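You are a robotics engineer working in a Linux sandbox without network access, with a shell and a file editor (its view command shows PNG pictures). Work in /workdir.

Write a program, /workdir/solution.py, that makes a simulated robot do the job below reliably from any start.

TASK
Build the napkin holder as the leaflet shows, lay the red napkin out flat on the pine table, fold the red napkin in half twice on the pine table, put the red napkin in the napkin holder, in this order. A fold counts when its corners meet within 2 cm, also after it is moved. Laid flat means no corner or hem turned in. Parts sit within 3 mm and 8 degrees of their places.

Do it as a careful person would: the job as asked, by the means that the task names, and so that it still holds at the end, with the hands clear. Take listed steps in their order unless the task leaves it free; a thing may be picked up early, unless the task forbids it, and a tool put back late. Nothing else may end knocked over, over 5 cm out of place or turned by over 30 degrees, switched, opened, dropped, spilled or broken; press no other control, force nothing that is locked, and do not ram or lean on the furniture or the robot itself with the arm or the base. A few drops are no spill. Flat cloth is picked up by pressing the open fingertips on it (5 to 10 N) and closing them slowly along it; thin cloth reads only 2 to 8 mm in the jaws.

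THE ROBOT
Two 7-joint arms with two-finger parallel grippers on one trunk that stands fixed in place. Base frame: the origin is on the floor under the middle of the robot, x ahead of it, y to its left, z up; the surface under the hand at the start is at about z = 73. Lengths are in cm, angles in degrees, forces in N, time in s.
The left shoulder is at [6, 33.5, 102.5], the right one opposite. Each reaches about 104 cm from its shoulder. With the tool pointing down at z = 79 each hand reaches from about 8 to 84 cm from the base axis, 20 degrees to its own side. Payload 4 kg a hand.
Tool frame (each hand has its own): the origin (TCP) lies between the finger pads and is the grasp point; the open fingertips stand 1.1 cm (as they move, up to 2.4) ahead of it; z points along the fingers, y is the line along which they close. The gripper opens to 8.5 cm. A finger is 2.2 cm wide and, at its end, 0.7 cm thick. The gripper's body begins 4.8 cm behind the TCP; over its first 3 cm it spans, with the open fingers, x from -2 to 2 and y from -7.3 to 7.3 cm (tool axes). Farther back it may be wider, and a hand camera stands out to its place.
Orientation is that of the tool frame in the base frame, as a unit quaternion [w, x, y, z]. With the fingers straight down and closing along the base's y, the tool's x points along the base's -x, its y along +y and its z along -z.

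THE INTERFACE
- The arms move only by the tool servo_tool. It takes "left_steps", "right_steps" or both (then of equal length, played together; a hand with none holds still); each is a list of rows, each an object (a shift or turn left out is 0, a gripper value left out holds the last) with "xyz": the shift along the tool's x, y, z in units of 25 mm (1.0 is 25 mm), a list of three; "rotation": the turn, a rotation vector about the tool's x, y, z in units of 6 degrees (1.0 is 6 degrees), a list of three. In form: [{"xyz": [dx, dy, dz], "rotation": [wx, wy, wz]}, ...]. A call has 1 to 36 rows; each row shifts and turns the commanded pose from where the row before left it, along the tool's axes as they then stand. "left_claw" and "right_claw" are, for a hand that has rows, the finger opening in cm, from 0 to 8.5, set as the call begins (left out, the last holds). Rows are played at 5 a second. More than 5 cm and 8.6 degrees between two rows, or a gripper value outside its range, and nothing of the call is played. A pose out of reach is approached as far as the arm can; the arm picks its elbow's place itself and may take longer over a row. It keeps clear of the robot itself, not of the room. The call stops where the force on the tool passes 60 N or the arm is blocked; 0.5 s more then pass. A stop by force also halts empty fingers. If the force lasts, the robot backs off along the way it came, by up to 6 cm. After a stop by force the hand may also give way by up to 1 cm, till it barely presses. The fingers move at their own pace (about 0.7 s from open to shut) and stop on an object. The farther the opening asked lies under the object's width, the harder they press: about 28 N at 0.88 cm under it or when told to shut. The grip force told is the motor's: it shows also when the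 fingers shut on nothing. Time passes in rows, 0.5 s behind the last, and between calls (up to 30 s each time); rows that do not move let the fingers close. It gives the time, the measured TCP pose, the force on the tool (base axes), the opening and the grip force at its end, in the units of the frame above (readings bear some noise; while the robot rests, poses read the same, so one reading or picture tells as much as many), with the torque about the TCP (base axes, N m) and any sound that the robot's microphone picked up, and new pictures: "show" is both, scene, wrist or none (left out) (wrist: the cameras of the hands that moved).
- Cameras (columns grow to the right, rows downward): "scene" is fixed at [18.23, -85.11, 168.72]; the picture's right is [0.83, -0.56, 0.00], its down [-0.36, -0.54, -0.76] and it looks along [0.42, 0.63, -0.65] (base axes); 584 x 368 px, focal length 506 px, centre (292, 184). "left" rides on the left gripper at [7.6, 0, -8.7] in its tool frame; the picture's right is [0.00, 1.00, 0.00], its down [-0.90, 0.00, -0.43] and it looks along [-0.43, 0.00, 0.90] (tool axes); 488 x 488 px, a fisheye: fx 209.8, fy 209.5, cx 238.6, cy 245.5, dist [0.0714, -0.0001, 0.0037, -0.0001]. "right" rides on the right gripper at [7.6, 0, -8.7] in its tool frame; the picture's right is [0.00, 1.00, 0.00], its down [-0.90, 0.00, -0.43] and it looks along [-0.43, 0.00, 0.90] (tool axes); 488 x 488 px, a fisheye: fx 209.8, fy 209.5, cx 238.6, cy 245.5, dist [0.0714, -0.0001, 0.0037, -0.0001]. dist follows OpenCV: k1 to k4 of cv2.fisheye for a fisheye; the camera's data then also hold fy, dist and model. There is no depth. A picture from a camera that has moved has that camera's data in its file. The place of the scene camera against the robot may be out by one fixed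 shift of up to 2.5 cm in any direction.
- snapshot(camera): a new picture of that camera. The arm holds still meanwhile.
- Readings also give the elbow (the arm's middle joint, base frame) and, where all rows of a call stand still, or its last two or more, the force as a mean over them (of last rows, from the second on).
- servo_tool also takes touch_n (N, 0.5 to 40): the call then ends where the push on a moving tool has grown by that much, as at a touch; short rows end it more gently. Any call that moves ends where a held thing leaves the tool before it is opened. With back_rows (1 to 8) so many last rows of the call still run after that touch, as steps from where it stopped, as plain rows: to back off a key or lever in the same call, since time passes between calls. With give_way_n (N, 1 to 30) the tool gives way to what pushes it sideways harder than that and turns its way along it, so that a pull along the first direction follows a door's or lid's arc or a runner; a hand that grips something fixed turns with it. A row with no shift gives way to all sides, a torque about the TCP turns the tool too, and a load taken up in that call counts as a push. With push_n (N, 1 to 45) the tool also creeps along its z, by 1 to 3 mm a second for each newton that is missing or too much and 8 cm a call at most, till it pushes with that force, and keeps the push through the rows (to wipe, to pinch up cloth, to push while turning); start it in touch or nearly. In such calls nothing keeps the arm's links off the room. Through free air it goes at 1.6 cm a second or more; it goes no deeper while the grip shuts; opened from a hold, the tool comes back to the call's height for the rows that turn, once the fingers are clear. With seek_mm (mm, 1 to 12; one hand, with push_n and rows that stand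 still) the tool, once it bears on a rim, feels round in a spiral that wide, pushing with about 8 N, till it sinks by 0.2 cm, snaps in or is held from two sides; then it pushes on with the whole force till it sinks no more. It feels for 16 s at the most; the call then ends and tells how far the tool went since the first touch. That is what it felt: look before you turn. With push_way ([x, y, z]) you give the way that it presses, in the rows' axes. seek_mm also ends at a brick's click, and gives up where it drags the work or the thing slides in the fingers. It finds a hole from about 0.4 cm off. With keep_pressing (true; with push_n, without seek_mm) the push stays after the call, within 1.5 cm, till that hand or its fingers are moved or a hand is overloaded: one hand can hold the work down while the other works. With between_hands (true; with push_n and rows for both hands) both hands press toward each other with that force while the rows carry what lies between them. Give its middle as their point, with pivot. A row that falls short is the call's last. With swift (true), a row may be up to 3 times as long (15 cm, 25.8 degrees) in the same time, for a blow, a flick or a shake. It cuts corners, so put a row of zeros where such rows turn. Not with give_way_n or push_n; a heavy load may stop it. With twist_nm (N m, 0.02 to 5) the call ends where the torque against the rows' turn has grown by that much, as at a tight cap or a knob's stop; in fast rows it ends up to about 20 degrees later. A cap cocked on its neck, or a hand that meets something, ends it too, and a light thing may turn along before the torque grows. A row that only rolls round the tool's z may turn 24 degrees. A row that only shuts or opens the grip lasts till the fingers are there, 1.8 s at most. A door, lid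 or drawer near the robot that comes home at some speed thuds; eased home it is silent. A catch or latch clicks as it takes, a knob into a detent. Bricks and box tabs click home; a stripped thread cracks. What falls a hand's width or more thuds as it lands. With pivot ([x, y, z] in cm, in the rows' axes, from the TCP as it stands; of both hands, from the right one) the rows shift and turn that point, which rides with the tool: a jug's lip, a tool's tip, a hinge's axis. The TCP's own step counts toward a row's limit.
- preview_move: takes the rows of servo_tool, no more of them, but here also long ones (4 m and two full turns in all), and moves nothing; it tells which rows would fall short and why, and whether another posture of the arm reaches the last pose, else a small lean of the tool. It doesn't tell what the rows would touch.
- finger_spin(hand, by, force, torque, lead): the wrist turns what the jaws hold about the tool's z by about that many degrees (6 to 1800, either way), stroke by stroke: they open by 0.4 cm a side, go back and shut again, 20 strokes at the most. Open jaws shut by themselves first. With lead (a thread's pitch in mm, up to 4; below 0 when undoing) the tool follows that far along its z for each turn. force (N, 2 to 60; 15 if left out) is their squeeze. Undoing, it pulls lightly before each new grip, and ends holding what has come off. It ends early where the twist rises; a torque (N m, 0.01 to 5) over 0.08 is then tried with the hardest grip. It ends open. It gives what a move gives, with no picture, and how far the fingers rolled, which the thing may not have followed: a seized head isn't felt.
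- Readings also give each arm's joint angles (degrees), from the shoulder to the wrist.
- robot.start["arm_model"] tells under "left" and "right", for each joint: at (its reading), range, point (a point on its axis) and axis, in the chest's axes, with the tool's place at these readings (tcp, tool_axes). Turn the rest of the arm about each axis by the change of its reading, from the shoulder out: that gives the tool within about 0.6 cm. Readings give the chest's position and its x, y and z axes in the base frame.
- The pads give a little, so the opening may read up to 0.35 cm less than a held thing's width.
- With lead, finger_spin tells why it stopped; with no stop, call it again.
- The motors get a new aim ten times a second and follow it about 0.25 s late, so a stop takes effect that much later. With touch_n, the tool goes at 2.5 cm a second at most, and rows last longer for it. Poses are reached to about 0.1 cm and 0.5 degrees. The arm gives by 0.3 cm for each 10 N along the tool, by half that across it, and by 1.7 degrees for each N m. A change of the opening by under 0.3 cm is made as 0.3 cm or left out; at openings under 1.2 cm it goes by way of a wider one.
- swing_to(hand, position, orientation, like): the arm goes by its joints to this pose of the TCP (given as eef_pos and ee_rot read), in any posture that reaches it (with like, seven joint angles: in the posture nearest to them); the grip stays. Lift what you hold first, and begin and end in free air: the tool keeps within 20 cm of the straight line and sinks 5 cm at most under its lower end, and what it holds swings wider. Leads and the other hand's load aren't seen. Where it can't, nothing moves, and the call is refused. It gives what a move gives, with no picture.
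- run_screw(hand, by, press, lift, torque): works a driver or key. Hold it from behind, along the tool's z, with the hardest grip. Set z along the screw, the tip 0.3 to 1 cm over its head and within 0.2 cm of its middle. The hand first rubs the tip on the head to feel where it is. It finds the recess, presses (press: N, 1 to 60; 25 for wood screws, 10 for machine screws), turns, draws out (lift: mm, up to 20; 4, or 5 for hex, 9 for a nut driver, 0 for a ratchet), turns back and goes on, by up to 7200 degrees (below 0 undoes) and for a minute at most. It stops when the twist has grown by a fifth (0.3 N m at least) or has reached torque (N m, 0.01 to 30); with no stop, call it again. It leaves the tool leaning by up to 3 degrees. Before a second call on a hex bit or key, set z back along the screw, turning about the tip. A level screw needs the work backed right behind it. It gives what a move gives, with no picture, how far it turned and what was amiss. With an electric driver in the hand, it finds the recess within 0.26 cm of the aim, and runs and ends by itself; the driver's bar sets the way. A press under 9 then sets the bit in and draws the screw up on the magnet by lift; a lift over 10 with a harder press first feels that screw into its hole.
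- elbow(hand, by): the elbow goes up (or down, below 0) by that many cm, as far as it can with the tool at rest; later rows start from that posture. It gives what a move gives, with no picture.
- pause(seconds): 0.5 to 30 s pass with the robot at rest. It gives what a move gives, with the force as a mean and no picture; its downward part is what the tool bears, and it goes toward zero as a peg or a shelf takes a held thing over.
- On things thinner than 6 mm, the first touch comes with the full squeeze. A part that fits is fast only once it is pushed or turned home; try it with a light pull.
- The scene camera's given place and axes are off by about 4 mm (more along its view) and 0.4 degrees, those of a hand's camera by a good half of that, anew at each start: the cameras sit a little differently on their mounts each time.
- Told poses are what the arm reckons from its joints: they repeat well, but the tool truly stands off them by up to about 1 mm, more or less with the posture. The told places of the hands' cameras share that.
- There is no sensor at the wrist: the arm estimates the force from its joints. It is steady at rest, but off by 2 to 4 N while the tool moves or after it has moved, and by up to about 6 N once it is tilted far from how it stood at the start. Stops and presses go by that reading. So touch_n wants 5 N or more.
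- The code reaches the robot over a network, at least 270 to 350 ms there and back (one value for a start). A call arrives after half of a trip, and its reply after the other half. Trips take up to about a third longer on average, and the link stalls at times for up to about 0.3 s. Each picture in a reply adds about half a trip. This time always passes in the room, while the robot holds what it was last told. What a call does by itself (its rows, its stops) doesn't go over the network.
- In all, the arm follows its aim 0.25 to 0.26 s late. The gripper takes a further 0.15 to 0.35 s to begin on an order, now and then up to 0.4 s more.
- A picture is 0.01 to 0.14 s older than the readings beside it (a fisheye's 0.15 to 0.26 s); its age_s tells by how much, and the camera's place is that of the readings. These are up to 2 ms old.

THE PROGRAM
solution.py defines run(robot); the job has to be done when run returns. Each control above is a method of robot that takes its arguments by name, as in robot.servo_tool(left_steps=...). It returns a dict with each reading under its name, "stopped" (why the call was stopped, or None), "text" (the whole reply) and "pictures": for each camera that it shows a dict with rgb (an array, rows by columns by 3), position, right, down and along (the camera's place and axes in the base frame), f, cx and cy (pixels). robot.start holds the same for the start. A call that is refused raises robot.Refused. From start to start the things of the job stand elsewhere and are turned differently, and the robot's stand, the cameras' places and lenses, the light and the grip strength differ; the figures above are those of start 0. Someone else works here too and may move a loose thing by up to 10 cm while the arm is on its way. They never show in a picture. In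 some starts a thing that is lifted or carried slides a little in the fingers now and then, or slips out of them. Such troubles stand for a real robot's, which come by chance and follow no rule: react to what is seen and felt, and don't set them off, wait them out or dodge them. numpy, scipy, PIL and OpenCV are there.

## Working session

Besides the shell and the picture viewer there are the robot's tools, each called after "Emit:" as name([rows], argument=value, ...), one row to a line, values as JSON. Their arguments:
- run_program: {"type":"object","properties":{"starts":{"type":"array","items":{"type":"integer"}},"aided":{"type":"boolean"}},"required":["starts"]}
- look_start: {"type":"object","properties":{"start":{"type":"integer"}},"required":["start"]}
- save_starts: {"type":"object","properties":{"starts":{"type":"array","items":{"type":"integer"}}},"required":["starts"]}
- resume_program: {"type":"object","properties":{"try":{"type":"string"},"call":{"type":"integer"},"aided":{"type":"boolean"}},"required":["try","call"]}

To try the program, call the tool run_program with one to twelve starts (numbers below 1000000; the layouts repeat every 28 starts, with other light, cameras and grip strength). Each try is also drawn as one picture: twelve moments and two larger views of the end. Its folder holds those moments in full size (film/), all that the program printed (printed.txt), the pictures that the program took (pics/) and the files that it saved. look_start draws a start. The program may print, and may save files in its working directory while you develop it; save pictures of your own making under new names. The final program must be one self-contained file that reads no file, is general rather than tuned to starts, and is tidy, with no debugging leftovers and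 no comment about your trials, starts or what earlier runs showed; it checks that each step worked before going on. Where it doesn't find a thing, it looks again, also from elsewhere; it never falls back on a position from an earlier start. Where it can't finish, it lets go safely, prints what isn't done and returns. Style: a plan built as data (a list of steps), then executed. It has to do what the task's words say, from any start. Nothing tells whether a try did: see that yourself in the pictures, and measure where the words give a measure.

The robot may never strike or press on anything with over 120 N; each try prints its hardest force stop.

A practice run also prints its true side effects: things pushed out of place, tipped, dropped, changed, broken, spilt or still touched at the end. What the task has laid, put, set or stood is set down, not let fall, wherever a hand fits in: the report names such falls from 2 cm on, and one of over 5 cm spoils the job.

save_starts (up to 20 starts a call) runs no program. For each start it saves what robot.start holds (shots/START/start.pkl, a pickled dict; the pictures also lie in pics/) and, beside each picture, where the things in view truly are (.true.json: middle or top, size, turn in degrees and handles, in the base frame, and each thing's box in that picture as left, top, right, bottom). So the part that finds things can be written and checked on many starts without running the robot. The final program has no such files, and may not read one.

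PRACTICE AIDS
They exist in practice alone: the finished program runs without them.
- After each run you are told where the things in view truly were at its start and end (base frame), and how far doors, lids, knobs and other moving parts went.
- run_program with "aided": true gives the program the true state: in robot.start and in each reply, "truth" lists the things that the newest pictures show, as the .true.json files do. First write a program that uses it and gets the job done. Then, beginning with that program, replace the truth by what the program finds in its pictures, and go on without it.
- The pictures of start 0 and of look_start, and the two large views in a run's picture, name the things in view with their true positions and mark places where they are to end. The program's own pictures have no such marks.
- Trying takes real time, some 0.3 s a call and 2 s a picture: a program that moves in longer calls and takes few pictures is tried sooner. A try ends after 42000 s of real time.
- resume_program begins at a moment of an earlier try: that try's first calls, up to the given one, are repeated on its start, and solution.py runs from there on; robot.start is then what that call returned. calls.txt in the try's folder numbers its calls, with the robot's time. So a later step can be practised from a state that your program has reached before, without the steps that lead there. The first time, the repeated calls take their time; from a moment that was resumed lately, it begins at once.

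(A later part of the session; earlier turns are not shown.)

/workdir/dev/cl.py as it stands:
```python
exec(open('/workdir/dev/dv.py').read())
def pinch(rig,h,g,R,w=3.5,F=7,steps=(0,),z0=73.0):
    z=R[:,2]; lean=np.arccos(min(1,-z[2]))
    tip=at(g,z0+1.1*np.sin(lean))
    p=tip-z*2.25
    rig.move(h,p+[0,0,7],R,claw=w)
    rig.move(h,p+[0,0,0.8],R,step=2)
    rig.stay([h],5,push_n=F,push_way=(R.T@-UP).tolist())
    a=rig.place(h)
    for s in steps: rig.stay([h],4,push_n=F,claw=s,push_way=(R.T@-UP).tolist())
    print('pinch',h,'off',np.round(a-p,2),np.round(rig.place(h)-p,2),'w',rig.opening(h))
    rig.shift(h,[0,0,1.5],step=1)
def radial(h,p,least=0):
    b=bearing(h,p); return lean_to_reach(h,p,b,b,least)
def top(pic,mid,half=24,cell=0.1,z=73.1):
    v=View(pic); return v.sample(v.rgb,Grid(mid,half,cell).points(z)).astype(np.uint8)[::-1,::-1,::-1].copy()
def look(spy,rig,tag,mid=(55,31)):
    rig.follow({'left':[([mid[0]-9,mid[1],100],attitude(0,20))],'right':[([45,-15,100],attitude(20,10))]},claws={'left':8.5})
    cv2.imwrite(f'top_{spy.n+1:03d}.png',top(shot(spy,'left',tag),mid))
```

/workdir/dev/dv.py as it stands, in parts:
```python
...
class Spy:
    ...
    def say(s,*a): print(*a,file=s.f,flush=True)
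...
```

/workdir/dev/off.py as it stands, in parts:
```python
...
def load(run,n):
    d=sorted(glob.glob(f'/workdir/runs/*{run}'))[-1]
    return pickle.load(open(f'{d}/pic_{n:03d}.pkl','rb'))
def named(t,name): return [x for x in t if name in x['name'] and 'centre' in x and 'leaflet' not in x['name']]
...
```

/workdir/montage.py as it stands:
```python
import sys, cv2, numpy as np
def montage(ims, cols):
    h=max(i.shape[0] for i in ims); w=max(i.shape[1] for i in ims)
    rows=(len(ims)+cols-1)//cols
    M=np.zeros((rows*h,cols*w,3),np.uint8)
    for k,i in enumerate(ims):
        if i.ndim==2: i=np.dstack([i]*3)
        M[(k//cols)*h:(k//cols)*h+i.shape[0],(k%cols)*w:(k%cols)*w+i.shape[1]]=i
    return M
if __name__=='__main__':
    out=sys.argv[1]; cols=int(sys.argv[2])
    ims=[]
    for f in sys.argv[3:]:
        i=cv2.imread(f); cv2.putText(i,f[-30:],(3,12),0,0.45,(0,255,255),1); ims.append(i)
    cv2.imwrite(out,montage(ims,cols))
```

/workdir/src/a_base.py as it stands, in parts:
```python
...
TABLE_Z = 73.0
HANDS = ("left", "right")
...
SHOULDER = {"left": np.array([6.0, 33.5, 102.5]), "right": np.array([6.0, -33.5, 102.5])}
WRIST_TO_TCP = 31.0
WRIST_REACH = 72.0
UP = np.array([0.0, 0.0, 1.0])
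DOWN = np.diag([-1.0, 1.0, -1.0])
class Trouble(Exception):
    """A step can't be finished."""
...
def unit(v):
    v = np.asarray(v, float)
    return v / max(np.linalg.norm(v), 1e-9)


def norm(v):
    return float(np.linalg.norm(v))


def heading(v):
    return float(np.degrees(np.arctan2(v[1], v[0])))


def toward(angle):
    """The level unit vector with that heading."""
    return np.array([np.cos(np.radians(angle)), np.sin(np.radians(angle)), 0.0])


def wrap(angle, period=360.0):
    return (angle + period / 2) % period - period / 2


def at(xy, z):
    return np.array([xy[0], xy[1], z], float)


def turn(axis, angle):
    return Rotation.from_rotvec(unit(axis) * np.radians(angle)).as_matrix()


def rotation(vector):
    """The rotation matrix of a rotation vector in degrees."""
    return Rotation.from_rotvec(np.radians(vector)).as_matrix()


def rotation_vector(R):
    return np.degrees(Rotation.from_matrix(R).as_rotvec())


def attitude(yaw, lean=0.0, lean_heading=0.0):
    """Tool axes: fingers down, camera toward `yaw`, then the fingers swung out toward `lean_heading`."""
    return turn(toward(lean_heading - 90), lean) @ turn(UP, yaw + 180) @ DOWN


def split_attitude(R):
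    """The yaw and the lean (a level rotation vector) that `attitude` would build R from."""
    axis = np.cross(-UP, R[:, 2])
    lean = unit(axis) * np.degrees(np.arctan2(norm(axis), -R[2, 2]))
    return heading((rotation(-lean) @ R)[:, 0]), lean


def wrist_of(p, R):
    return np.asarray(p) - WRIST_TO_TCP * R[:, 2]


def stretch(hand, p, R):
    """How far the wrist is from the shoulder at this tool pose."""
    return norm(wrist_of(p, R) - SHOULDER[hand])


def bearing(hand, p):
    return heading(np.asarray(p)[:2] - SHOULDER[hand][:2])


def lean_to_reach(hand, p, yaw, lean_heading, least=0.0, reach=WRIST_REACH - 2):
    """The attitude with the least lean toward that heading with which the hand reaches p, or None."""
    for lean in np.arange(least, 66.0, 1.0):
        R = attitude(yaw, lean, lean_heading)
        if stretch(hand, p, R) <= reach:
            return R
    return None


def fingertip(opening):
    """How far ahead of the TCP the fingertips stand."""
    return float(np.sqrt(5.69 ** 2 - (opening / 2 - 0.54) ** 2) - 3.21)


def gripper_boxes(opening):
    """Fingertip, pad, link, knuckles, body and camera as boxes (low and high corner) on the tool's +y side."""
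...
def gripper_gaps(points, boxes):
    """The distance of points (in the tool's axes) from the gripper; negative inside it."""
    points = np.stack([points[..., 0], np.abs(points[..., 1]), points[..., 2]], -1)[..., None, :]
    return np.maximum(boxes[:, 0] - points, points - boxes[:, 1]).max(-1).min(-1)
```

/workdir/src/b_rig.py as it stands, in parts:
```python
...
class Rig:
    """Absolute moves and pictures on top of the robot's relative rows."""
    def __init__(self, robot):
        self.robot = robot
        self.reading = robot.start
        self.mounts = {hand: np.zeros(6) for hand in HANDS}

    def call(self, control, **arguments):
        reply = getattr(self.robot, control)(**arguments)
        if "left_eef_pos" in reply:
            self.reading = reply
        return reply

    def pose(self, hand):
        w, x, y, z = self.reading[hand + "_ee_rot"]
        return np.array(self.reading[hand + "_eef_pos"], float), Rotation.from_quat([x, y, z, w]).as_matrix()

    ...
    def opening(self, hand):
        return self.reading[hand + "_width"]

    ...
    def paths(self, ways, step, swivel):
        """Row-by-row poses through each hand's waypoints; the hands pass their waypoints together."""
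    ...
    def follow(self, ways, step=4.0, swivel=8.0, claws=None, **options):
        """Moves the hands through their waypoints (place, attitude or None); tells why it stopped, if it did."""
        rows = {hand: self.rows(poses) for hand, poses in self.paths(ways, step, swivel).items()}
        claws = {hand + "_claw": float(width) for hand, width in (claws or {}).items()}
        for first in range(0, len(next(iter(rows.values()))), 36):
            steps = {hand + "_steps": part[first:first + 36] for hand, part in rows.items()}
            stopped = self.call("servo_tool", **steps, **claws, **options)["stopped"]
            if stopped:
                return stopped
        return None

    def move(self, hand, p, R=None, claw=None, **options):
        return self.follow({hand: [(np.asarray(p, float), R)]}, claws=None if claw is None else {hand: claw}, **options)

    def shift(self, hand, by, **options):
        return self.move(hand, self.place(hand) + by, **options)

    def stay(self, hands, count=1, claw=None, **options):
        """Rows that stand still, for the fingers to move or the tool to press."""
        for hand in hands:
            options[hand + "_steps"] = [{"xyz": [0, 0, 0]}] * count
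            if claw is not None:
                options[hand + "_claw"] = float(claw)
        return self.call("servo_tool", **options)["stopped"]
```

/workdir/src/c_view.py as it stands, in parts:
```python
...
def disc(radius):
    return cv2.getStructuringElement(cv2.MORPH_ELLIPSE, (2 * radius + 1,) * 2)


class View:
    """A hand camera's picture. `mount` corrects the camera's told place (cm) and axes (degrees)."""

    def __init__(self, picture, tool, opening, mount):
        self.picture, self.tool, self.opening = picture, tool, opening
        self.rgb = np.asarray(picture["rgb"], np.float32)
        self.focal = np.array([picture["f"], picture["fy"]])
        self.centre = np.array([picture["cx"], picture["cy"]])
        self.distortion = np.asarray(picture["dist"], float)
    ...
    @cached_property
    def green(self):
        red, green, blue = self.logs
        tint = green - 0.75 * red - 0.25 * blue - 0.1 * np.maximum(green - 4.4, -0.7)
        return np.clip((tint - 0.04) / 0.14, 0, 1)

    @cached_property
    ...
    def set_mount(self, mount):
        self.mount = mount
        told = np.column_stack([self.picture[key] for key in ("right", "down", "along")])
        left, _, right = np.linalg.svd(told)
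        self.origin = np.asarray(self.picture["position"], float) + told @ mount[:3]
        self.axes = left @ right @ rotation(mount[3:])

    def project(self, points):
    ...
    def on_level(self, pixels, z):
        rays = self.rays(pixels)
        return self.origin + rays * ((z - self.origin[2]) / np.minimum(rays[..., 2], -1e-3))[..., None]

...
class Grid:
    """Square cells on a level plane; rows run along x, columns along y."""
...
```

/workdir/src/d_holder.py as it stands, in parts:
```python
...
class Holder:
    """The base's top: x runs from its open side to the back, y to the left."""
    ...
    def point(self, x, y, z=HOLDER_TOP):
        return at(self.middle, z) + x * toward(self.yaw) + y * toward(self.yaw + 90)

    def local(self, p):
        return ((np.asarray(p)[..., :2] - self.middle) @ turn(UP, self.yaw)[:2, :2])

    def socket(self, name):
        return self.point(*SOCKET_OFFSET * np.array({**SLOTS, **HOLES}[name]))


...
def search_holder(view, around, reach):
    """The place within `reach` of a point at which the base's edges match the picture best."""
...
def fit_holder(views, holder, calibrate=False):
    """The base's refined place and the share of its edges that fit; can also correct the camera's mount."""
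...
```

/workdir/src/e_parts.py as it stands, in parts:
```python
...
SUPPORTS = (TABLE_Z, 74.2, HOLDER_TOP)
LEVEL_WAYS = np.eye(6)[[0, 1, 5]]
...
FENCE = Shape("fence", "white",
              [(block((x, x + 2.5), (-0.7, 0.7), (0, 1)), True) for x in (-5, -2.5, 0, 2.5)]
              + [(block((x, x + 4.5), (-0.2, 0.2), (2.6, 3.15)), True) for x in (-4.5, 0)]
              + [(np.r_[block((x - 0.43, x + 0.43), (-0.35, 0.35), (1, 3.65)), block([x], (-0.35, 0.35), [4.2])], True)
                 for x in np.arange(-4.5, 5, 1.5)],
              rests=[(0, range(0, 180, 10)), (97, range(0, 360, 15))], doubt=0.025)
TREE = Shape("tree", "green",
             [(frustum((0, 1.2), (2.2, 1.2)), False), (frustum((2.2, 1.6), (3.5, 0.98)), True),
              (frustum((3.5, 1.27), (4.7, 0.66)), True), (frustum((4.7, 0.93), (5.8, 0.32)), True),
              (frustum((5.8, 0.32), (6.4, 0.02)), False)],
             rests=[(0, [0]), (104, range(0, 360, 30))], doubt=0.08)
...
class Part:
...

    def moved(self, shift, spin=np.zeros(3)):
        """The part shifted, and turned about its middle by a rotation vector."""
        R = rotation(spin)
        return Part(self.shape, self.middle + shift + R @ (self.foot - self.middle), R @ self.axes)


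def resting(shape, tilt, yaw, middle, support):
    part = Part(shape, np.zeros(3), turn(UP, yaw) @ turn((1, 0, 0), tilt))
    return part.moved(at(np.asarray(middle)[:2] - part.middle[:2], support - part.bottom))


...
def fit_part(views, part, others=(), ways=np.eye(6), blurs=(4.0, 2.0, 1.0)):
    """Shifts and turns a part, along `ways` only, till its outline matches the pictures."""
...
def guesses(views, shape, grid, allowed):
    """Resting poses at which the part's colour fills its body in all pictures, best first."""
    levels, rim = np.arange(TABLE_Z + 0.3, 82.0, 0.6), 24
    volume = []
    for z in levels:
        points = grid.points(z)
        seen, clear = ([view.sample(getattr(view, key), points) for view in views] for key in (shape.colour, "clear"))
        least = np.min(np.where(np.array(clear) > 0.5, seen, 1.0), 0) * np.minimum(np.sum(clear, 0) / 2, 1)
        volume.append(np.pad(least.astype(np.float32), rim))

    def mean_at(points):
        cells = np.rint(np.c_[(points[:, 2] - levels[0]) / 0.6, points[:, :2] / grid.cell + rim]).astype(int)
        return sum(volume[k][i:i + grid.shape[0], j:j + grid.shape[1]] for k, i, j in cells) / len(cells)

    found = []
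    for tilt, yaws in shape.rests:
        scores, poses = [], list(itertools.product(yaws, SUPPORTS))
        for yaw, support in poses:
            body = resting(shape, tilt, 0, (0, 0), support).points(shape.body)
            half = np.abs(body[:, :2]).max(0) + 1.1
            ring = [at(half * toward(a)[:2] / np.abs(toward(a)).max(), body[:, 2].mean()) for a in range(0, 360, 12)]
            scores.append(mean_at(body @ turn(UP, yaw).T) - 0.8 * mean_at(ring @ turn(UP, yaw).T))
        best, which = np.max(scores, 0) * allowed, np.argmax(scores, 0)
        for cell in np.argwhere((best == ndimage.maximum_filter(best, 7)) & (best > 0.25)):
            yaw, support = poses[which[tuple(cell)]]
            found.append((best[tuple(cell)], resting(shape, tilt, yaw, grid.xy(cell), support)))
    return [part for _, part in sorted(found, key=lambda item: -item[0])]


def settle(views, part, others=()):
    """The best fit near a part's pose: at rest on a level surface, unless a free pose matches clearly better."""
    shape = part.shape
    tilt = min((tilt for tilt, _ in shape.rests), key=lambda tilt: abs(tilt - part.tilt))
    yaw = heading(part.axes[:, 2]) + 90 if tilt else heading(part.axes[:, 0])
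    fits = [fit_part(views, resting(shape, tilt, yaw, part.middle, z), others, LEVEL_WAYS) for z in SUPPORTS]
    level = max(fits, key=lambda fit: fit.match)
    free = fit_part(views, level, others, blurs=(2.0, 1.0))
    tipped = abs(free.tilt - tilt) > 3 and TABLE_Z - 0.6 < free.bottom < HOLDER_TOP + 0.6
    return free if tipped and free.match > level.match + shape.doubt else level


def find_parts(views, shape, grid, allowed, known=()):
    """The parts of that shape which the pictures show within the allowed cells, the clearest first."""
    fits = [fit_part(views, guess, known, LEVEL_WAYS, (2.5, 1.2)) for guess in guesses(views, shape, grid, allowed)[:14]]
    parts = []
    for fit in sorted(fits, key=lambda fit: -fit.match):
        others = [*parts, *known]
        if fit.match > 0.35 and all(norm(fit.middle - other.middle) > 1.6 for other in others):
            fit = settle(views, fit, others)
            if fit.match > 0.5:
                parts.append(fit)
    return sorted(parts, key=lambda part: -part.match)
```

View /workdir/v/a.png

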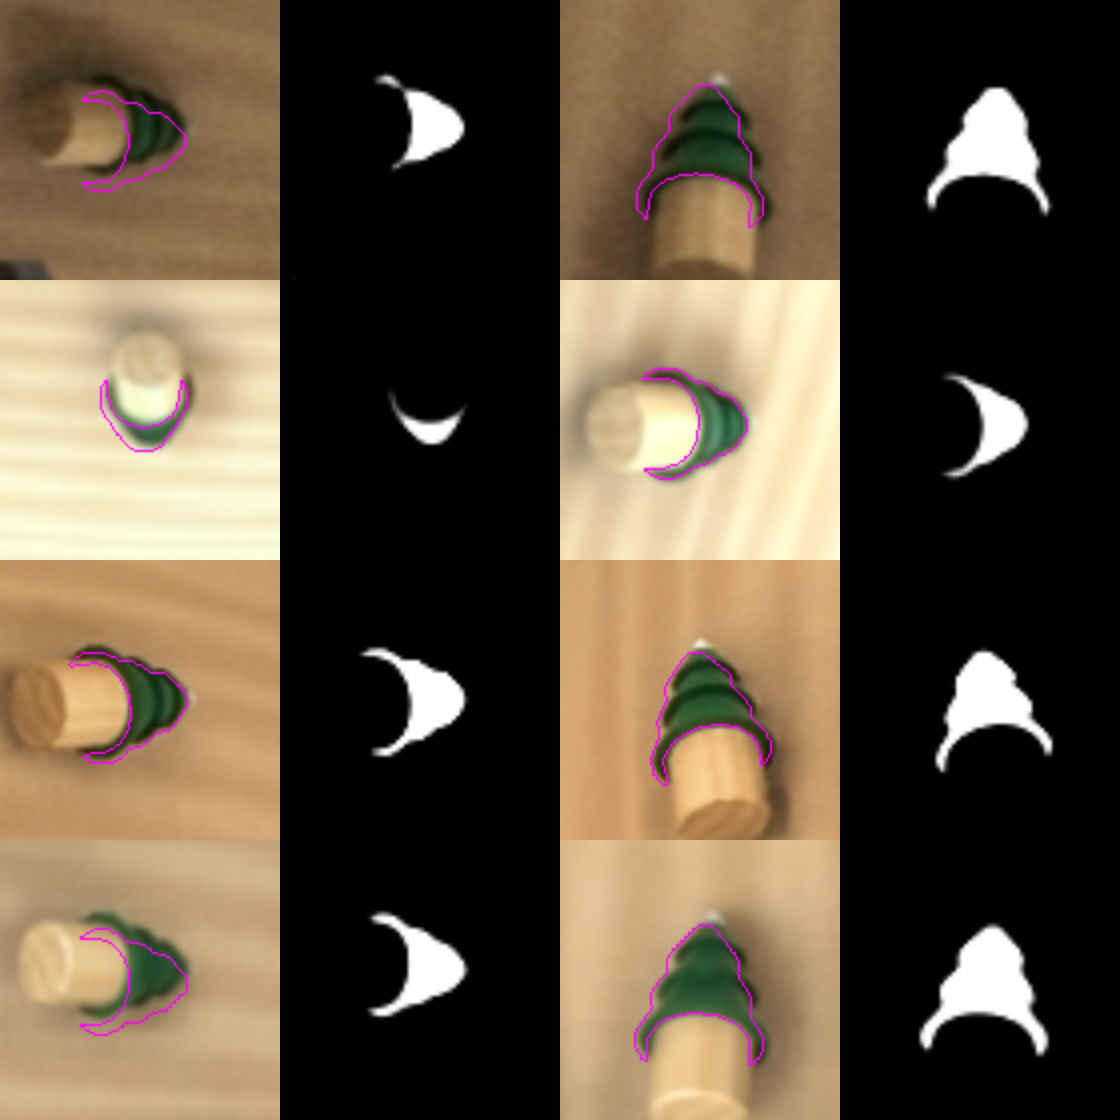

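```bash
cd /workdir; python3 - <<'E'
exec(open('/workdir/dev/off.py').read())
import json
st=pickle.load(open('shots/0/start.pkl','rb'))
m=st['arm_model']['right']; print({k:(v if k!='joints' else [(j['range']) for j in v]) for k,v in m.items()} if isinstance(m,dict) else m)
for s in range(28):
    t=[]
    for f in glob.glob(f'shots/{s}/pics/*true.json'):
        j=json.load(open(f)); t+= j if isinstance(j,list) else j.get('things',[])
    h=named(t,'napkin holder')
    if not h: print(s,'-'); continue
    H=Holder(np.array(h[0]['centre'][:2]),h[0]['yaw']+90); o=[]
    for a in (0,15,30,40):
        o.append(round(stretch('right',H.socket('back')+[0,0,3.5],attitude(H.yaw+90,a,H.yaw+90)),1))
    print(s,o,end=' | ')
E
grep -h "fall short" -r runs/*/log.txt runs/*/printed.txt | head -3 | cut -c1-600
```

```text
{'at': [-43.79, 37.19, -85.42, 90.74, 37.11, 86.58, 136.96], 'range': [[-175.0, 175.0], [-126.0, 126.0], [-175.0, 175.0], [2.0, 145.0], [-175.0, 175.0], [-117.0, 117.0], [-175.0, 175.0]], 'point': [[6.0, -33.0, -12.84], [5.63, -33.39, 0.0], [14.37, -42.65, 16.76], [23.22, -51.06, 33.9], [38.1, -36.48, 33.07], [45.82, -29.25, 32.45], [45.82, -29.22, 15.7]], 'axis': [[0.0, 0.0, 1.0], [0.692, 0.7219, 0.0], [-0.4363, 0.4183, -0.7967], [-0.5181, 0.6071, 0.6025], [-0.73, -0.681, 0.0585], [-0.6821, 0.7312, 0.0003], [-0.0006, -0.001, 1.0]], 'slides': [False, False, False, False, False, False, False], 'tcp': [45.83, -29.21, 1.5], 'tool_axes': [[-1.0, 0.0006, -0.0006], [0.0006, 1.0, 0.001], [0.0006, 0.001, -1.0]]}
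0 [81.1, 77.6, 74.8, 73.5] | 1 [78.2, 74.8, 72.1, 70.9] | 2 [77.9, 74.5, 71.9, 70.7] | 3 [79.7, 76.2, 73.4, 72.1] | 4 [77.3, 74.1, 71.6, 70.6] | 5 [73.3, 70.6, 68.7, 68.0] | 6 [77.7, 75.2, 73.5, 72.8] | 7 [73.1, 70.5, 68.8, 68.1] | 8 [76.6, 74.2, 72.6, 72.0] | 9 [75.1, 72.4, 70.4, 69.7] | 10 [79.9, 76.7, 74.2, 73.1] | 11 [74.4, 71.6, 69.6, 68.9] | 12 [77.8, 74.6, 72.2, 71.1] | 13 [81.7, 79.0, 77.0, 76.2] | 14 [74.6, 72.7, 71.5, 71.2] | 15 [80.0, 76.7, 74.2, 73.0] | 16 [80.3, 77.1, 74.7, 73.7] | 17 [77.9, 75.2, 73.2, 72.3] | 18 [77.8, 74.4, 71.7, 70.5] | 19 [80.9, 78.4, 76.5, 75.8] | 20 [80.2, 78.6, 77.8, 77.7] | 21 [75.7, 73.5, 71.9, 71.4] | 22 [80.5, 78.1, 76.5, 75.9] | 23 [75.1, 72.8, 71.3, 70.7] | 24 [78.8, 75.5, 72.9, 71.7] | 25 [76.6, 73.8, 71.7, 70.8] | 26 [76.6, 73.8, 71.7, 70.9] | 27 [76.2, 73.8, 72.2, 71.6] | {'stopped': None, 'text': 'left hand would fall short: row 1 (row 1: joint 7 at its end (1 is at the shoulder); short by 26.3 cm and 0.0 degrees; no clear posture reaches the last pose from here)', 'left hand would fall short': 'row 1 (row 1: joint 7 at its end (1 is at the shoulder); short by 26.3 cm and 0.0 degrees; no clear posture reaches the last pose from here)', 'truth': [{'name': 'napkin holder', 'centre': [71.3, -5.6, 75.0], 'size': [26.4, 26.4, 1.6], 'yaw': -99.0, 'tilt': 0, 'foot_top_z': [74.2, 75.8]}, {'name': 'long picket fence', 'centre': [77.6, -35.0, 76.3], 'size': [10.0, 1.4, 
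```

```bash
cd /workdir; python3 - <<'E'
s=open('src/a_base.py').read()
a=s.index('def lean_to_reach'); b=s.index('def fingertip')
s=s[:a]+'''def wrist_bend(hand, p, R):
    """The angle between the forearm and the fingers, with the elbow up."""
    reach = stretch(hand, p, R)
    out = (wrist_of(p, R) - SHOULDER[hand]) / reach
    along = min((reach ** 2 + FOREARM ** 2 - UPPER_ARM ** 2) / (2 * reach), FOREARM)
    forearm = along * out - np.sqrt(max(FOREARM ** 2 - along ** 2, 0)) * unit(UP - out[2] * out)
    return float(np.degrees(np.arccos(np.clip(unit(forearm) @ R[:, 2], -1, 1))))


def reachable(hand, p, R, reach=WRIST_REACH):
    roll = wrap(split_attitude(R)[0] - bearing(hand, wrist_of(p, R)))
    return 30 < stretch(hand, p, R) <= reach and abs(roll) < 150 and wrist_bend(hand, p, R) < 112


def drawn_in(hand, p, R):
    """The point itself or, if the arm is too short for it, the nearest one at its height toward the shoulder."""
    p = np.array(p, float)
    while stretch(hand, p, R) > WRIST_REACH + 0.5 and norm((wrist_of(p, R) - SHOULDER[hand])[:2]) > 1:
        p -= 0.2 * toward(bearing(hand, wrist_of(p, R)))
    return p


def lean_to_reach(hand, p, yaw, lean_heading, least=0.0, reach=WRIST_REACH - 2):
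    """The attitude with the least lean toward that heading with which the hand reaches p, or None."""
    for lean in np.arange(least, 66.0, 1.0):
        R = attitude(yaw, lean, lean_heading)
        if stretch(hand, p, R) <= reach:
            return R
    return None


'''+s[b:]
s=s.replace('''WRIST_TO_TCP = 31.0
WRIST_REACH = 72.0
''','''UPPER_ARM, FOREARM, WRIST_TO_TCP = 42.1, 31.4, 31.0
WRIST_REACH = 72.3
WIDE = 8.5
''')
open('src/a_base.py','w').write(s)

s=open('src/b_rig.py').read()
s=s.replace('''        self.mounts = {hand: np.zeros(6) for hand in HANDS}
''','''        self.mounts = {hand: np.zeros(6) for hand in HANDS}
        self.cameras = {}
        for hand in HANDS:
            (p, R), (origin, axes) = self.pose(hand), told_pose(robot.start["pictures"][hand])
            self.cameras[hand] = (origin - p) @ R, R.T @ axes
''')
s=s.replace('''            if stopped:
                return stopped
        return None
''','''            if stopped:
                return stopped
        if not any(self.off(hand, poses[hand][-1]) for hand in ways) or "push_n" in options:
            return None
        return "fell short"

    def off(self, hand, pose):
        p, R = self.pose(hand)
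        return norm(p - pose[0]) > 1.0 or norm(rotation_vector(R.T @ pose[1])) > 4

    def can_follow(self, hand, way):
        rows = self.rows(self.paths({hand: way}, 25, 40)[hand])
        return "would fall short" not in self.call("preview_move", **{hand + "_steps": rows})["text"]
''').replace('''        rows = {hand: self.rows(poses) for hand, poses in self.paths(ways, step, swivel).items()}
''','''        poses = self.paths(ways, step, swivel)
        rows = {hand: self.rows(poses[hand]) for hand in ways}
''')
s+='''
    def over(self, hand, p, R, height):
        """Waypoints that go up, across with the TCP at `height` at least, and down to a pose."""
        here, now = self.pose(hand)
        way = [(drawn_in(hand, at(here, height), now), now)] if here[2] < height - 1 else []
        way += [(drawn_in(hand, at(p, height), R), R)] if p[2] < height - 1 else []
        return way + [(drawn_in(hand, p, R), R)]

    def travel(self, hand, p, R, height=88.0, claw=None):
        return self.follow({hand: self.over(hand, p, R, height)}, claws=None if claw is None else {hand: claw})

    def view(self, hand):
        """A picture from the hand's camera, taken at rest."""
        picture = self.call("snapshot", camera=hand)["pictures"][hand]
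        origin, axes = told_pose(picture)
        R = axes @ self.cameras[hand][1].T
        return View(picture, (origin - R @ self.cameras[hand][0], R), self.opening(hand), self.mounts[hand])

    def look_down(self, hand, camera, yaw=None, lean=15.0):
        """Takes a picture with the camera at this place, or as near to it as the arm goes."""
        out = bearing(hand, camera)
        R = attitude(out if yaw is None else yaw, lean, out)
        self.travel(hand, camera - R @ self.cameras[hand][0], R, claw=WIDE)
        return self.view(hand)
'''
open('src/b_rig.py','w').write(s)

s=open('src/c_view.py').read()
s=s.replace('''        told = np.column_stack([self.picture[key] for key in ("right", "down", "along")])
        left, _, right = np.linalg.svd(told)
        self.origin = np.asarray(self.picture["position"], float) + told @ mount[:3]
        self.axes = left @ right @ rotation(mount[3:])
''','''        origin, axes = told_pose(self.picture)
        self.origin, self.axes = origin + axes @ mount[:3], axes @ rotation(mount[3:])
''').replace('''class View:''','''def told_pose(picture):
    left, _, right = np.linalg.svd(np.column_stack([picture[key] for key in ("right", "down", "along")]))
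    return np.asarray(picture["position"], float), left @ right


class View:''')
s=s.replace('''        return np.clip((tint - 0.04) / 0.14, 0, 1)
''','''        green = np.clip((tint - 0.04) / 0.14, 0, 1) * (self.clear > 0.5)
        count, labels, boxes, middles = cv2.connectedComponentsWithStats(np.uint8(green > 0.3))
        scale = np.linalg.norm(self.on_level(middles, TABLE_Z + 3) - self.origin, axis=1) / self.focal[0]
        cloth = (boxes[:, cv2.CC_STAT_AREA] * scale ** 2 > 45) & (np.arange(count) > 0)
        return green * (1 - cv2.dilate(np.uint8(cloth[labels]), disc(4)))
''').replace('''    def green(self):
''','''    def green(self):
        """How green each pixel is, leaving out patches too large to be trees."""
''')
open('src/c_view.py','w').write(s)

s=open('src/e_parts.py').read()
s=s.replace("(best > 0.25)","(best > 0.12)")
s=s.replace('''    fits = [fit_part(views, guess, known, LEVEL_WAYS, (2.5, 1.2)) for guess in guesses(views, shape, grid, allowed)[:14]]
''','''    starts = guesses(views, shape, grid, allowed)[:14]
    fits = [fit_part(views, start, known, LEVEL_WAYS, (2.5, 1.2)) for start in starts]
''')
a=s.index('    shape = part.shape\n    tilt = min'); b=s.index('    free = fit_part(views, level')
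s=s[:a]+'''    shape = part.shape

    def level_fit(tilt, yaw, support):
        return fit_part(views, resting(shape, tilt, yaw, part.middle, support), others, LEVEL_WAYS)

    lying = shape.rests[1][0]
    yaw = heading(part.axes[:, 2]) + 90 if part.tilt > 45 else heading(part.axes[:, 0])
    fits = [level_fit(lying if part.tilt > 45 else 0, yaw, support) for support in SUPPORTS]
    if max(fit.match for fit in fits) < 0.8:
        turns = (0, 180) if shape is FENCE else (0, 120, 240)
        poses = [(0, yaw)] + [(lying, yaw + more) for more in turns]
        fits += [level_fit(*pose, support) for pose in poses for support in SUPPORTS]
    level = max(fits, key=lambda fit: fit.match)
'''+s[b:]
s=s.replace("abs(free.tilt - tilt) > 3","abs(free.tilt - level.tilt) > 3")
s=s.replace('''    def moved(self, shift''','''    def spun(self, angle):
        """The same part with its own axes turned about its z."""
        return Part(self.shape, self.foot, self.axes @ turn(UP, angle), self.match)

    def moved(self, shift''')
open('src/e_parts.py','w').write(s)
E
cat > src/f_build.py <<'E'


# ---------------------------------------------------------------- building the holder

@dataclass
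class Grip:
    """How a part is held: the TCP and the tool's axes in the part's own axes, and the width it has there."""
    point: np.ndarray
    axes: np.ndarray
    width: float

    def tool(self, part):
        return part.points(self.point), part.axes @ self.axes

    def part(self, shape, p, R):
        axes = R @ self.axes.T
        return Part(shape, p - axes @ self.point, axes)

    def holds(self, opening):
        return self.width - 0.45 < opening < self.width + 0.3


def pads_on(contact, lean, drop, width):
    """The tool pose, closing along y, whose pads cover a point and end `drop` below it."""
    R, (cos, sin, _) = attitude(0, lean, 0), np.abs(toward(lean))
    side = min(1.1, 1.15 * drop / (cos + sin))
    overlap = (drop - side * sin) / cos
    return contact + np.sign(lean) * (1.1 - side) * R[:, 0] - (fingertip(width) - overlap) * R[:, 2], R


def upright_grip(shape, lean):
    contact, drop, width = ((0.5, 0, 2.9), 1.55, 0.7) if shape is FENCE else ((0, 0, 2.25), 1.15, 3.2)
    return Grip(*pads_on(np.array(contact), lean, drop, width), width)


def sheet(frame, xs, ys, height):
    """Points, a centimetre apart, on a surface given in a holder's axes."""
    x, y = np.meshgrid(np.arange(xs[0], xs[1] + 0.1), np.arange(ys[0], ys[1] + 0.1))
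    return np.c_[x.ravel(), y.ravel(), np.broadcast_to(height(x), x.shape).ravel()] @ turn(UP, frame.yaw).T \
        + at(frame.middle, 0)


class Builder:
    """Finds the base and the loose parts with the right hand's camera and sets them in their sockets."""
    hand = "right"
    LEAFLET_FOOT = 16.3

    def __init__(self, rig):
        self.rig = rig
        self.holder = self.frame = None
        self.loose, self.seated, self.mistaken = [], {}, []

    # ---- looking

    def find_holder(self):
        """Finds the base, and corrects the camera's mount from opposite views of it."""
        for spot in ((63, -16), (63, 4), (50, -30), (75, -10), (45, -5)):
            first = self.rig.look_down(self.hand, at(spot, 107))
            holder, share = fit_holder([first], search_holder(first, spot, 26))
            if share < 0.35:
                continue
            out = bearing(self.hand, holder.middle)
            views = [first] + [self.rig.look_down(self.hand, holder.point(x, y, 98), out + yaw)
                               for x, y, yaw in ((0, -5, -90), (-2, 4, 90))]
            holder, share = fit_holder(views, holder, calibrate=True)
            if share > 0.7:
                self.rig.mounts[self.hand] = first.mount
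                self.holder, self.frame = holder, self.frame or holder
                return
        raise Trouble("the holder's base isn't to be seen")

    def check_holder(self, view):
        """Updates the base's place from a picture; tells whether it still lies where it was."""
        holder, share = fit_holder([view], self.holder)
        if share < 0.5:
            self.find_holder()
            return False
        moved, self.holder = norm(holder.middle - self.holder.middle) + abs(holder.yaw - self.holder.yaw) / 5, holder
        return moved < 0.8

    def without_leaflet(self, view):
        pixels = np.stack(np.indices(view.clear.shape)[::-1], -1)
        spots = self.frame.local(view.on_level(pixels, TABLE_Z))
        view.clear[(spots[..., 0] > self.LEAFLET_FOOT) & (np.abs(spots[..., 1] + 9) < 24)] = 0
        return view

    def survey(self, shape):
        """Looks for all loose parts, from more and more places till one of this shape is among them."""
        grid = Grid(self.frame.point(-10, -18), 40, 0.4)
        spots = self.frame.local(grid.points(0))
        allowed = (spots[..., 0] > -40) & (spots[..., 0] < self.LEAFLET_FOOT + 1)
        for places in (((6, -20), (-4, -36), (-16, -20)), ((-10, -8), (4, 6), (-22, 8)),
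                       ((-26, -22), (-26, -42), (-8, -50)), ((8, -34), (8, -48), (-6, -26))):
            views = [self.without_leaflet(self.rig.look_down(self.hand, self.frame.point(*place, 102)))
                     for place in places]
            self.loose = []
            for kind in (TREE, FENCE):
                parts = find_parts(views, kind, grid, allowed, [*self.seated.values(), *self.loose])
                parts = [part for part in parts if all(norm(part.middle - spot) > 2 for spot in self.mistaken)]
                self.loose += parts[:self.missing(kind)]
            if any(part.shape is shape for part in self.loose):
                return
        raise Trouble(f"no loose {shape.name} is to be seen")

    def missing(self, shape):
        return len(SLOTS if shape is FENCE else HOLES) - sum(part.shape is shape for part in self.seated.values())

    def others(self, part=None):
        return [other for other in (*self.loose, *self.seated.values()) if other is not part]

    def two_views(self, p, R):
        """Pictures from beside and from straight over a tool pose, where the hand then stays."""
        beside = min((p + 9 * side * R[:, 1] for side in (-1, 1)), key=lambda q: stretch(self.hand, q, R))
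        views = []
        for spot in (beside, p):
            self.rig.travel(self.hand, at(spot, max(p[2] + 7, 85.5)), R, height=86.0, claw=WIDE)
            views.append(self.without_leaflet(self.rig.view(self.hand)))
        return views

    # ---- choosing how to take a part

    def obstacles(self, part=None):
        points = [other.points(other.shape.corners) for other in self.others(part)]
        return np.concatenate(points + [
            sheet(self.holder, (-13, 13), (-13, 13), lambda x: HOLDER_TOP),
            sheet(self.frame, (-15, 15), (-31, 14), lambda x: SUPPORTS[1]),
            sheet(self.frame, (17, 35), (-31, 13), lambda x: TABLE_Z + 1.37 * (x - self.LEAFLET_FOOT))])

    def options(self, part, grip, opening, obstacles, most_tilt=0):
        """Each way to have the hand on a part that the arm reaches: its cost, the part's turn and its tilt."""
        obstacles = obstacles[np.linalg.norm(obstacles - part.middle, axis=1) < 25]
        turns = (0,) if part.tilt > 45 else (0, 180) if part.shape is FENCE else range(0, 360, 15)
        found = []
        for spin in turns:
            for tilt in sorted(range(-most_tilt, most_tilt + 1), key=abs):
                p, R = grip.tool(tilted(part.spun(spin), tilt))
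                if reachable(self.hand, p + 2 * UP, R):
                    room = min(gripper_gaps((obstacles - p - lift * UP) @ R, gripper_boxes(opening)).min(initial=9)
                               for lift in (0, 1.5, 3))
                    roll = abs(wrap(split_attitude(R)[0] - bearing(self.hand, p)))
                    found.append((abs(tilt) / 2 + roll / 90 + 30 * max(0.15 - room, 0) - min(room, 1.5), spin, tilt))
                    break
        return sorted(found)

    def goal(self, shape, socket):
        yaw = self.holder.yaw + (90 if socket == "back" else 0)
        return Part(shape, self.holder.socket(socket) - SOCKET_DEPTH * UP, turn(UP, yaw))

    def plan_fit(self, parts, socket):
        """The cheapest way to take one of these upright parts and set it into the socket."""
        shape, plans = parts[0].shape, []
        tilt = 1 if shape is FENCE else 0
        for lean in (0, 10, 20, 30, 40):
            grip = upright_grip(shape, lean)
            ends = self.options(self.goal(shape, socket), grip, grip.width + 1.2, self.obstacles(), 12 * tilt)
            for part, more in itertools.product(parts if ends else (), (2.4, 1.4)):
                starts = self.options(part, grip, grip.width + more, self.obstacles(part), 24 * tilt)
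                if starts:
                    cost = starts[0][0] + 2 * ends[0][0] + (lean / 20) ** 2 / 2 - more / 2
                    plans.append((cost, Pick(part, grip, grip.width + more, *starts[0][1:]), ends[0][1:]))
        if not plans:
            raise Trouble(f"no {shape.name} can be brought to the {socket} socket")
        return min(plans, key=lambda plan: plan[0])[1:]

    # ---- handling

    def take(self, pick):
        """Looks closely, grips and lifts the part. Gives the grip, or None if the part has to be found anew."""
        rig, hand, expected = self.rig, self.hand, pick.part
        views = self.two_views(*pick.tool(expected))
        part = settle(views, expected, self.others(expected))
        self.loose.remove(expected)
        if part.match < 0.55:
            self.mistaken.append(expected.middle)
            self.loose = []
            return None
        part = like(part, expected)
        if norm(part.middle - expected.middle) > 1.5 or norm(rotation_vector(part.axes @ expected.axes.T)) > 20:
            self.loose.append(part)
            return None
        p, R = pick.tool(part)
        rig.move(hand, drawn_in(hand, p + 3.6 * UP, R), R, claw=pick.opening, step=1.2)
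        rig.follow({hand: [(p + 2 * UP, R), (p, R)]}, step=1.0, touch_n=8)
        if norm(rig.place(hand) - p) < 0.4:
            rig.stay([hand], 5, claw=0)
        grip = pick.grip
        if not grip.holds(rig.opening(hand)):
            self.let_go(pick.opening)
            return None
        here, now = rig.pose(hand)
        axes = now @ grip.axes.T
        rig.follow({hand: [(here + 2 * UP, now), (drawn_in(hand, here + 6 * UP, now), now)]}, step=2)
        return Grip(grip.point - (p - here) @ axes * (1, 0, 1), grip.axes, rig.opening(hand))

    def let_go(self, opening, hand=None):
        hand = hand or self.hand
        self.rig.stay([hand], 4, claw=min(opening, WIDE))
        p, R = self.rig.pose(hand)
        clear = p - 2 * R[:, 2] + 1.5 * UP
        self.rig.follow({hand: [(drawn_in(hand, clear, R), R), (drawn_in(hand, clear + 4 * UP, R), R)]}, step=2)

    def held(self, view, shape, grip):
        """The grip as the picture shows it, or None if the part is gone."""
        if not grip.holds(self.rig.opening(self.hand)):
            return None
        return grip

    def insert(self, shape, grip, socket, spin, tilt):
        """Carries the held part to its socket, presses it in and lets go."""
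        rig, hand = self.rig, self.hand
        for _ in range(3):
            p, R = grip.tool(tilted(self.goal(shape, socket).spun(spin), tilt))
            rig.travel(hand, p + 2.2 * UP, R, height=p[2] + 8)
            view = rig.view(hand)
            grip = self.held(view, shape, grip)
            if grip is None:
                return
            if self.check_holder(view):
                break
        p, R = grip.tool(tilted(self.goal(shape, socket).spun(spin), tilt))
        down = (-UP @ R).tolist()
        rig.move(hand, p + 1.3 * UP, R, step=1)
        rig.move(hand, p + 0.1 * UP, R, step=0.25, touch_n=6)
        if rig.place(hand)[2] > p[2] + 0.45:
            rig.stay([hand], 8, push_n=12, push_way=down, seek_mm=4)
        rig.stay([hand], 4, push_n=12, push_way=down)
        self.let_go(grip.width + 1.2)

    def is_seated(self, shape, socket):
        goal = self.goal(shape, socket)
        views = self.two_views(goal.foot + 4 * UP, self.rig.pose(self.hand)[1])
        part = fit_part(views, goal, self.others(), blurs=(2.0, 1.0))
        dbg('seated?', socket, np.round(part.foot - goal.foot, 2), round(part.tilt), round(part.match, 2))
        return True

    def fit(self, shape, socket):
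        """Sets a part of that shape in the socket, looking for it anew whenever something goes amiss."""
        for _ in range(10):
            if not any(part.shape is shape for part in self.loose):
                self.survey(shape)
            parts = [part for part in self.loose if part.shape is shape]
            upright = [part for part in parts if part.tilt < 45]
            if not upright:
                self.stand_up(parts[0])
                continue
            pick, end = self.plan_fit(upright, socket)
            dbg(socket, 'lean', round(norm(split_attitude(pick.grip.axes)[1])), pick.opening, pick.spin, pick.tilt, end)
            grip = self.take(pick)
            if grip is not None:
                self.insert(shape, grip, socket, *end)
                if self.is_seated(shape, socket):
                    self.seated[socket] = self.goal(shape, socket)
                    return
                self.loose = []
        raise Trouble(f"the {shape.name} doesn't go into the {socket} socket")

    def stand_up(self, part):
        raise Trouble("lying")


def tilted(part, angle):
    """The part tipped about the x axis through its foot."""
    return Part(part.shape, part.foot, part.axes @ turn((1, 0, 0), angle))


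def like(part, other):
    """The same part, its own axes turned as nearly like the other's as its symmetry allows."""
    turns = (0, 180) if part.shape is FENCE else range(360)
    return max((part.spun(angle) for angle in turns), key=lambda spun: spun.axes[:, 0] @ other.axes[:, 0])


@dataclass
class Pick:
    """A part, and how the hand is to come to it."""
    part: Part
    grip: Grip
    opening: float
    spin: float = 0.0
    tilt: float = 0.0

    def tool(self, part):
        return self.grip.tool(tilted(part.spun(self.spin), self.tilt))
E
cat >> dev/dv.py <<'E'
SPY=None
def dbg(*a):
    if SPY: SPY.say('   >>',*a)
E
cat > solution.py <<'E'
exec(open('/workdir/dev/cl.py').read())
def run(robot):
    global SPY
    SPY=spy=Spy(robot); rig=Rig(spy); b=Builder(rig)
    rig.follow({'left':[([45,45,102],attitude(10,10))],'right':[([55,-18,97],attitude(15,15,15))]})
    b.find_holder()
    for shape,socks in ((FENCE,SLOTS),(TREE,HOLES)):
        for s in socks:
            try: b.fit(shape,s)
            except Trouble as e: print(e)
E
cat > dev/lg.sh <<'E'
#!/bin/bash
# lg.sh RUN [from] [to]: compact log
d=$(ls -d /workdir/runs/*$1* | tail -1)
sed -e 's/ j \[[^]]*\]//g' -e "s/'//g" -e 's/ real [0-9]*//' -e 's/_steps//g' -e 's/servo //' -e 's/push_way: \[[^]]*\],\? \?//' $d/log.txt | grep -v snapshot | awk -v a=${2:-0} -v b=${3:-9999} '{ if ($1+0>0) n=$1; if (n>=a && n<=b) print }' | cut -c1-${W:-190}
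E
chmod +x dev/lg.sh; python3 -c "exec(open('solution.py').read())"
```

```text
(no output)
```

Emit:
run_program(starts=[0,20], aided=true)

```text
start 0: the program ran to its end; ended at 310 s after 147 calls; force stops 1, the hardest at 60 N; side effects: none; picture: runs/018_start0/film.png
truly, at the start (base frame, cm): napkin holder middle [71.3, -5.6, 75.0], turned -99.0 degrees; long picket fence middle [77.6, -35.0, 76.3], turned 72.0 degrees; long picket fence middle [74.9, -29.2, 76.3], turned -99.0 degrees; long picket fence middle [69.8, -28.4, 76.3], turned -99.0 degrees; turned green tree middle [62.5, -31.9, 77.4], turned 30.0 degrees; turned green tree middle [66.7, -40.5, 76.2], turned 153.0 degrees; turned green tree middle [52.2, -18.6, 76.2], turned 127.0 degrees; turned green tree middle [56.4, -25.2, 77.4], turned 179.0 degrees; red napkin middle [89.1, 25.2, 74.4], its own corners [[91.4, 28.7, 73.1], [98.2, 23.6, 74.1], [93.4, 14.5, 73.3], [77.2, 32.9, 73.2]], 34% lying open; pine table top [64.9, -26.4, 73.0], turned -100.0 degrees; napkin holder top [71.3, -5.6, 75.8], turned -99.0 degrees; brown project board middle [70.0, -13.8, 73.6], turned -99.0 degrees
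truly, at the end (base frame, cm): napkin holder middle [71.0, -6.4, 75.0], turned -98.0 degrees; long picket fence middle [82.1, -8.0, 77.1], turned 82.0 degrees; long picket fence middle [68.9, -17.4, 77.5], turned 172.0 degrees; long picket fence middle [70.1, -28.3, 76.3], turned -100.0 degrees; turned green tree middle [90.0, 12.1, 74.3], turned -173.0 degrees; turned green tree middle [62.4, 6.1, 78.4], turned 136.0 degrees; turned green tree middle [60.2, -15.1, 77.6], turned 134.0 degrees; turned green tree middle [78.5, -19.2, 77.6], turned 163.0 degrees; red napkin middle [89.1, 25.2, 74.4], its own corners [[91.4, 28.7, 73.1], [98.2, 23.6, 74.1], [93.4, 14.5, 73.3], [77.2, 32.9, 73.2]], 34% lying open; pine table top [64.9, -26.4, 73.0], turned -100.0 degrees; napkin holder top [71.0, -6.4, 75.8], turned -98.0 degrees; brown project board middle [70.0, -13.8, 73.6], turned -99.0 degrees; napkin holder leaflet middle [96.3, -18.8, 86.3], turned -100.0 degrees

start 20: the program ran to its end; ended at 364 s after 170 calls; force stops 0; side effects: none; picture: runs/018_start20/film.png
truly, at the start (base frame, cm): napkin holder middle [70.7, -9.8, 75.0], turned -85.0 degrees; long picket fence middle [86.6, -38.8, 76.3], turned 105.0 degrees; long picket fence middle [67.6, -37.8, 76.3], turned -160.0 degrees; long picket fence middle [76.3, -38.6, 76.3], turned 77.0 degrees; turned green tree middle [71.8, -29.2, 77.4], turned 150.0 degrees; turned green tree middle [70.3, -46.4, 76.2], turned 39.0 degrees; turned green tree middle [58.2, -28.2, 77.4], turned -66.0 degrees; turned green tree middle [55.6, -37.8, 76.2], turned 157.0 degrees; red napkin middle [76.3, 32.7, 74.6], its own corners [[79.4, 35.7, 73.1], [82.3, 28.3, 73.9], [74.1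, 24.1, 73.1], [70.4, 44.3, 73.1]], 32% lying open; pine table top [69.5, -31.3, 73.0], turned -85.0 degrees; napkin holder top [70.7, -9.8, 75.8], turned -85.0 degrees
truly, at the end (base frame, cm): napkin holder middle [70.6, -10.2, 75.0], turned -86.0 degrees; long picket fence middle [71.3, -21.4, 77.1], turned -176.0 degrees; long picket fence middle [81.8, -9.5, 77.1], turned -86.0 degrees; long picket fence middle [69.9, 1.0, 77.1], turned 4.0 degrees; turned green tree middle [58.7, 0.3, 78.2], turned -180.0 degrees; turned green tree middle [80.7, -1.6, 77.5], turned -134.0 degrees; turned green tree middle [60.1, -22.1, 78.2], turned -83.0 degrees; turned green tree middle [82.5, -20.6, 78.2], turned 161.0 degrees; red napkin middle [76.3, 32.7, 74.6], its own corners [[79.4, 35.7, 73.1], [82.3, 28.3, 73.9], [74.1, 24.1, 73.1], [70.4, 44.3, 73.1]], 32% lying open; pine table top [69.5, -31.3, 73.0], turned -85.0 degrees; napkin holder top [70.6, -10.2, 75.8], turned -86.0 degrees; brown project board middle [71.5, -18.1, 73.6], turned -85.0 degrees; napkin holder leaflet middle [97.8, -15.7, 86.3], turned -85.0 degrees; carton leaflet middle [65.6, 75.1, 86.3], turned -85.0 degrees
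the holder's base isn't to be seen
```

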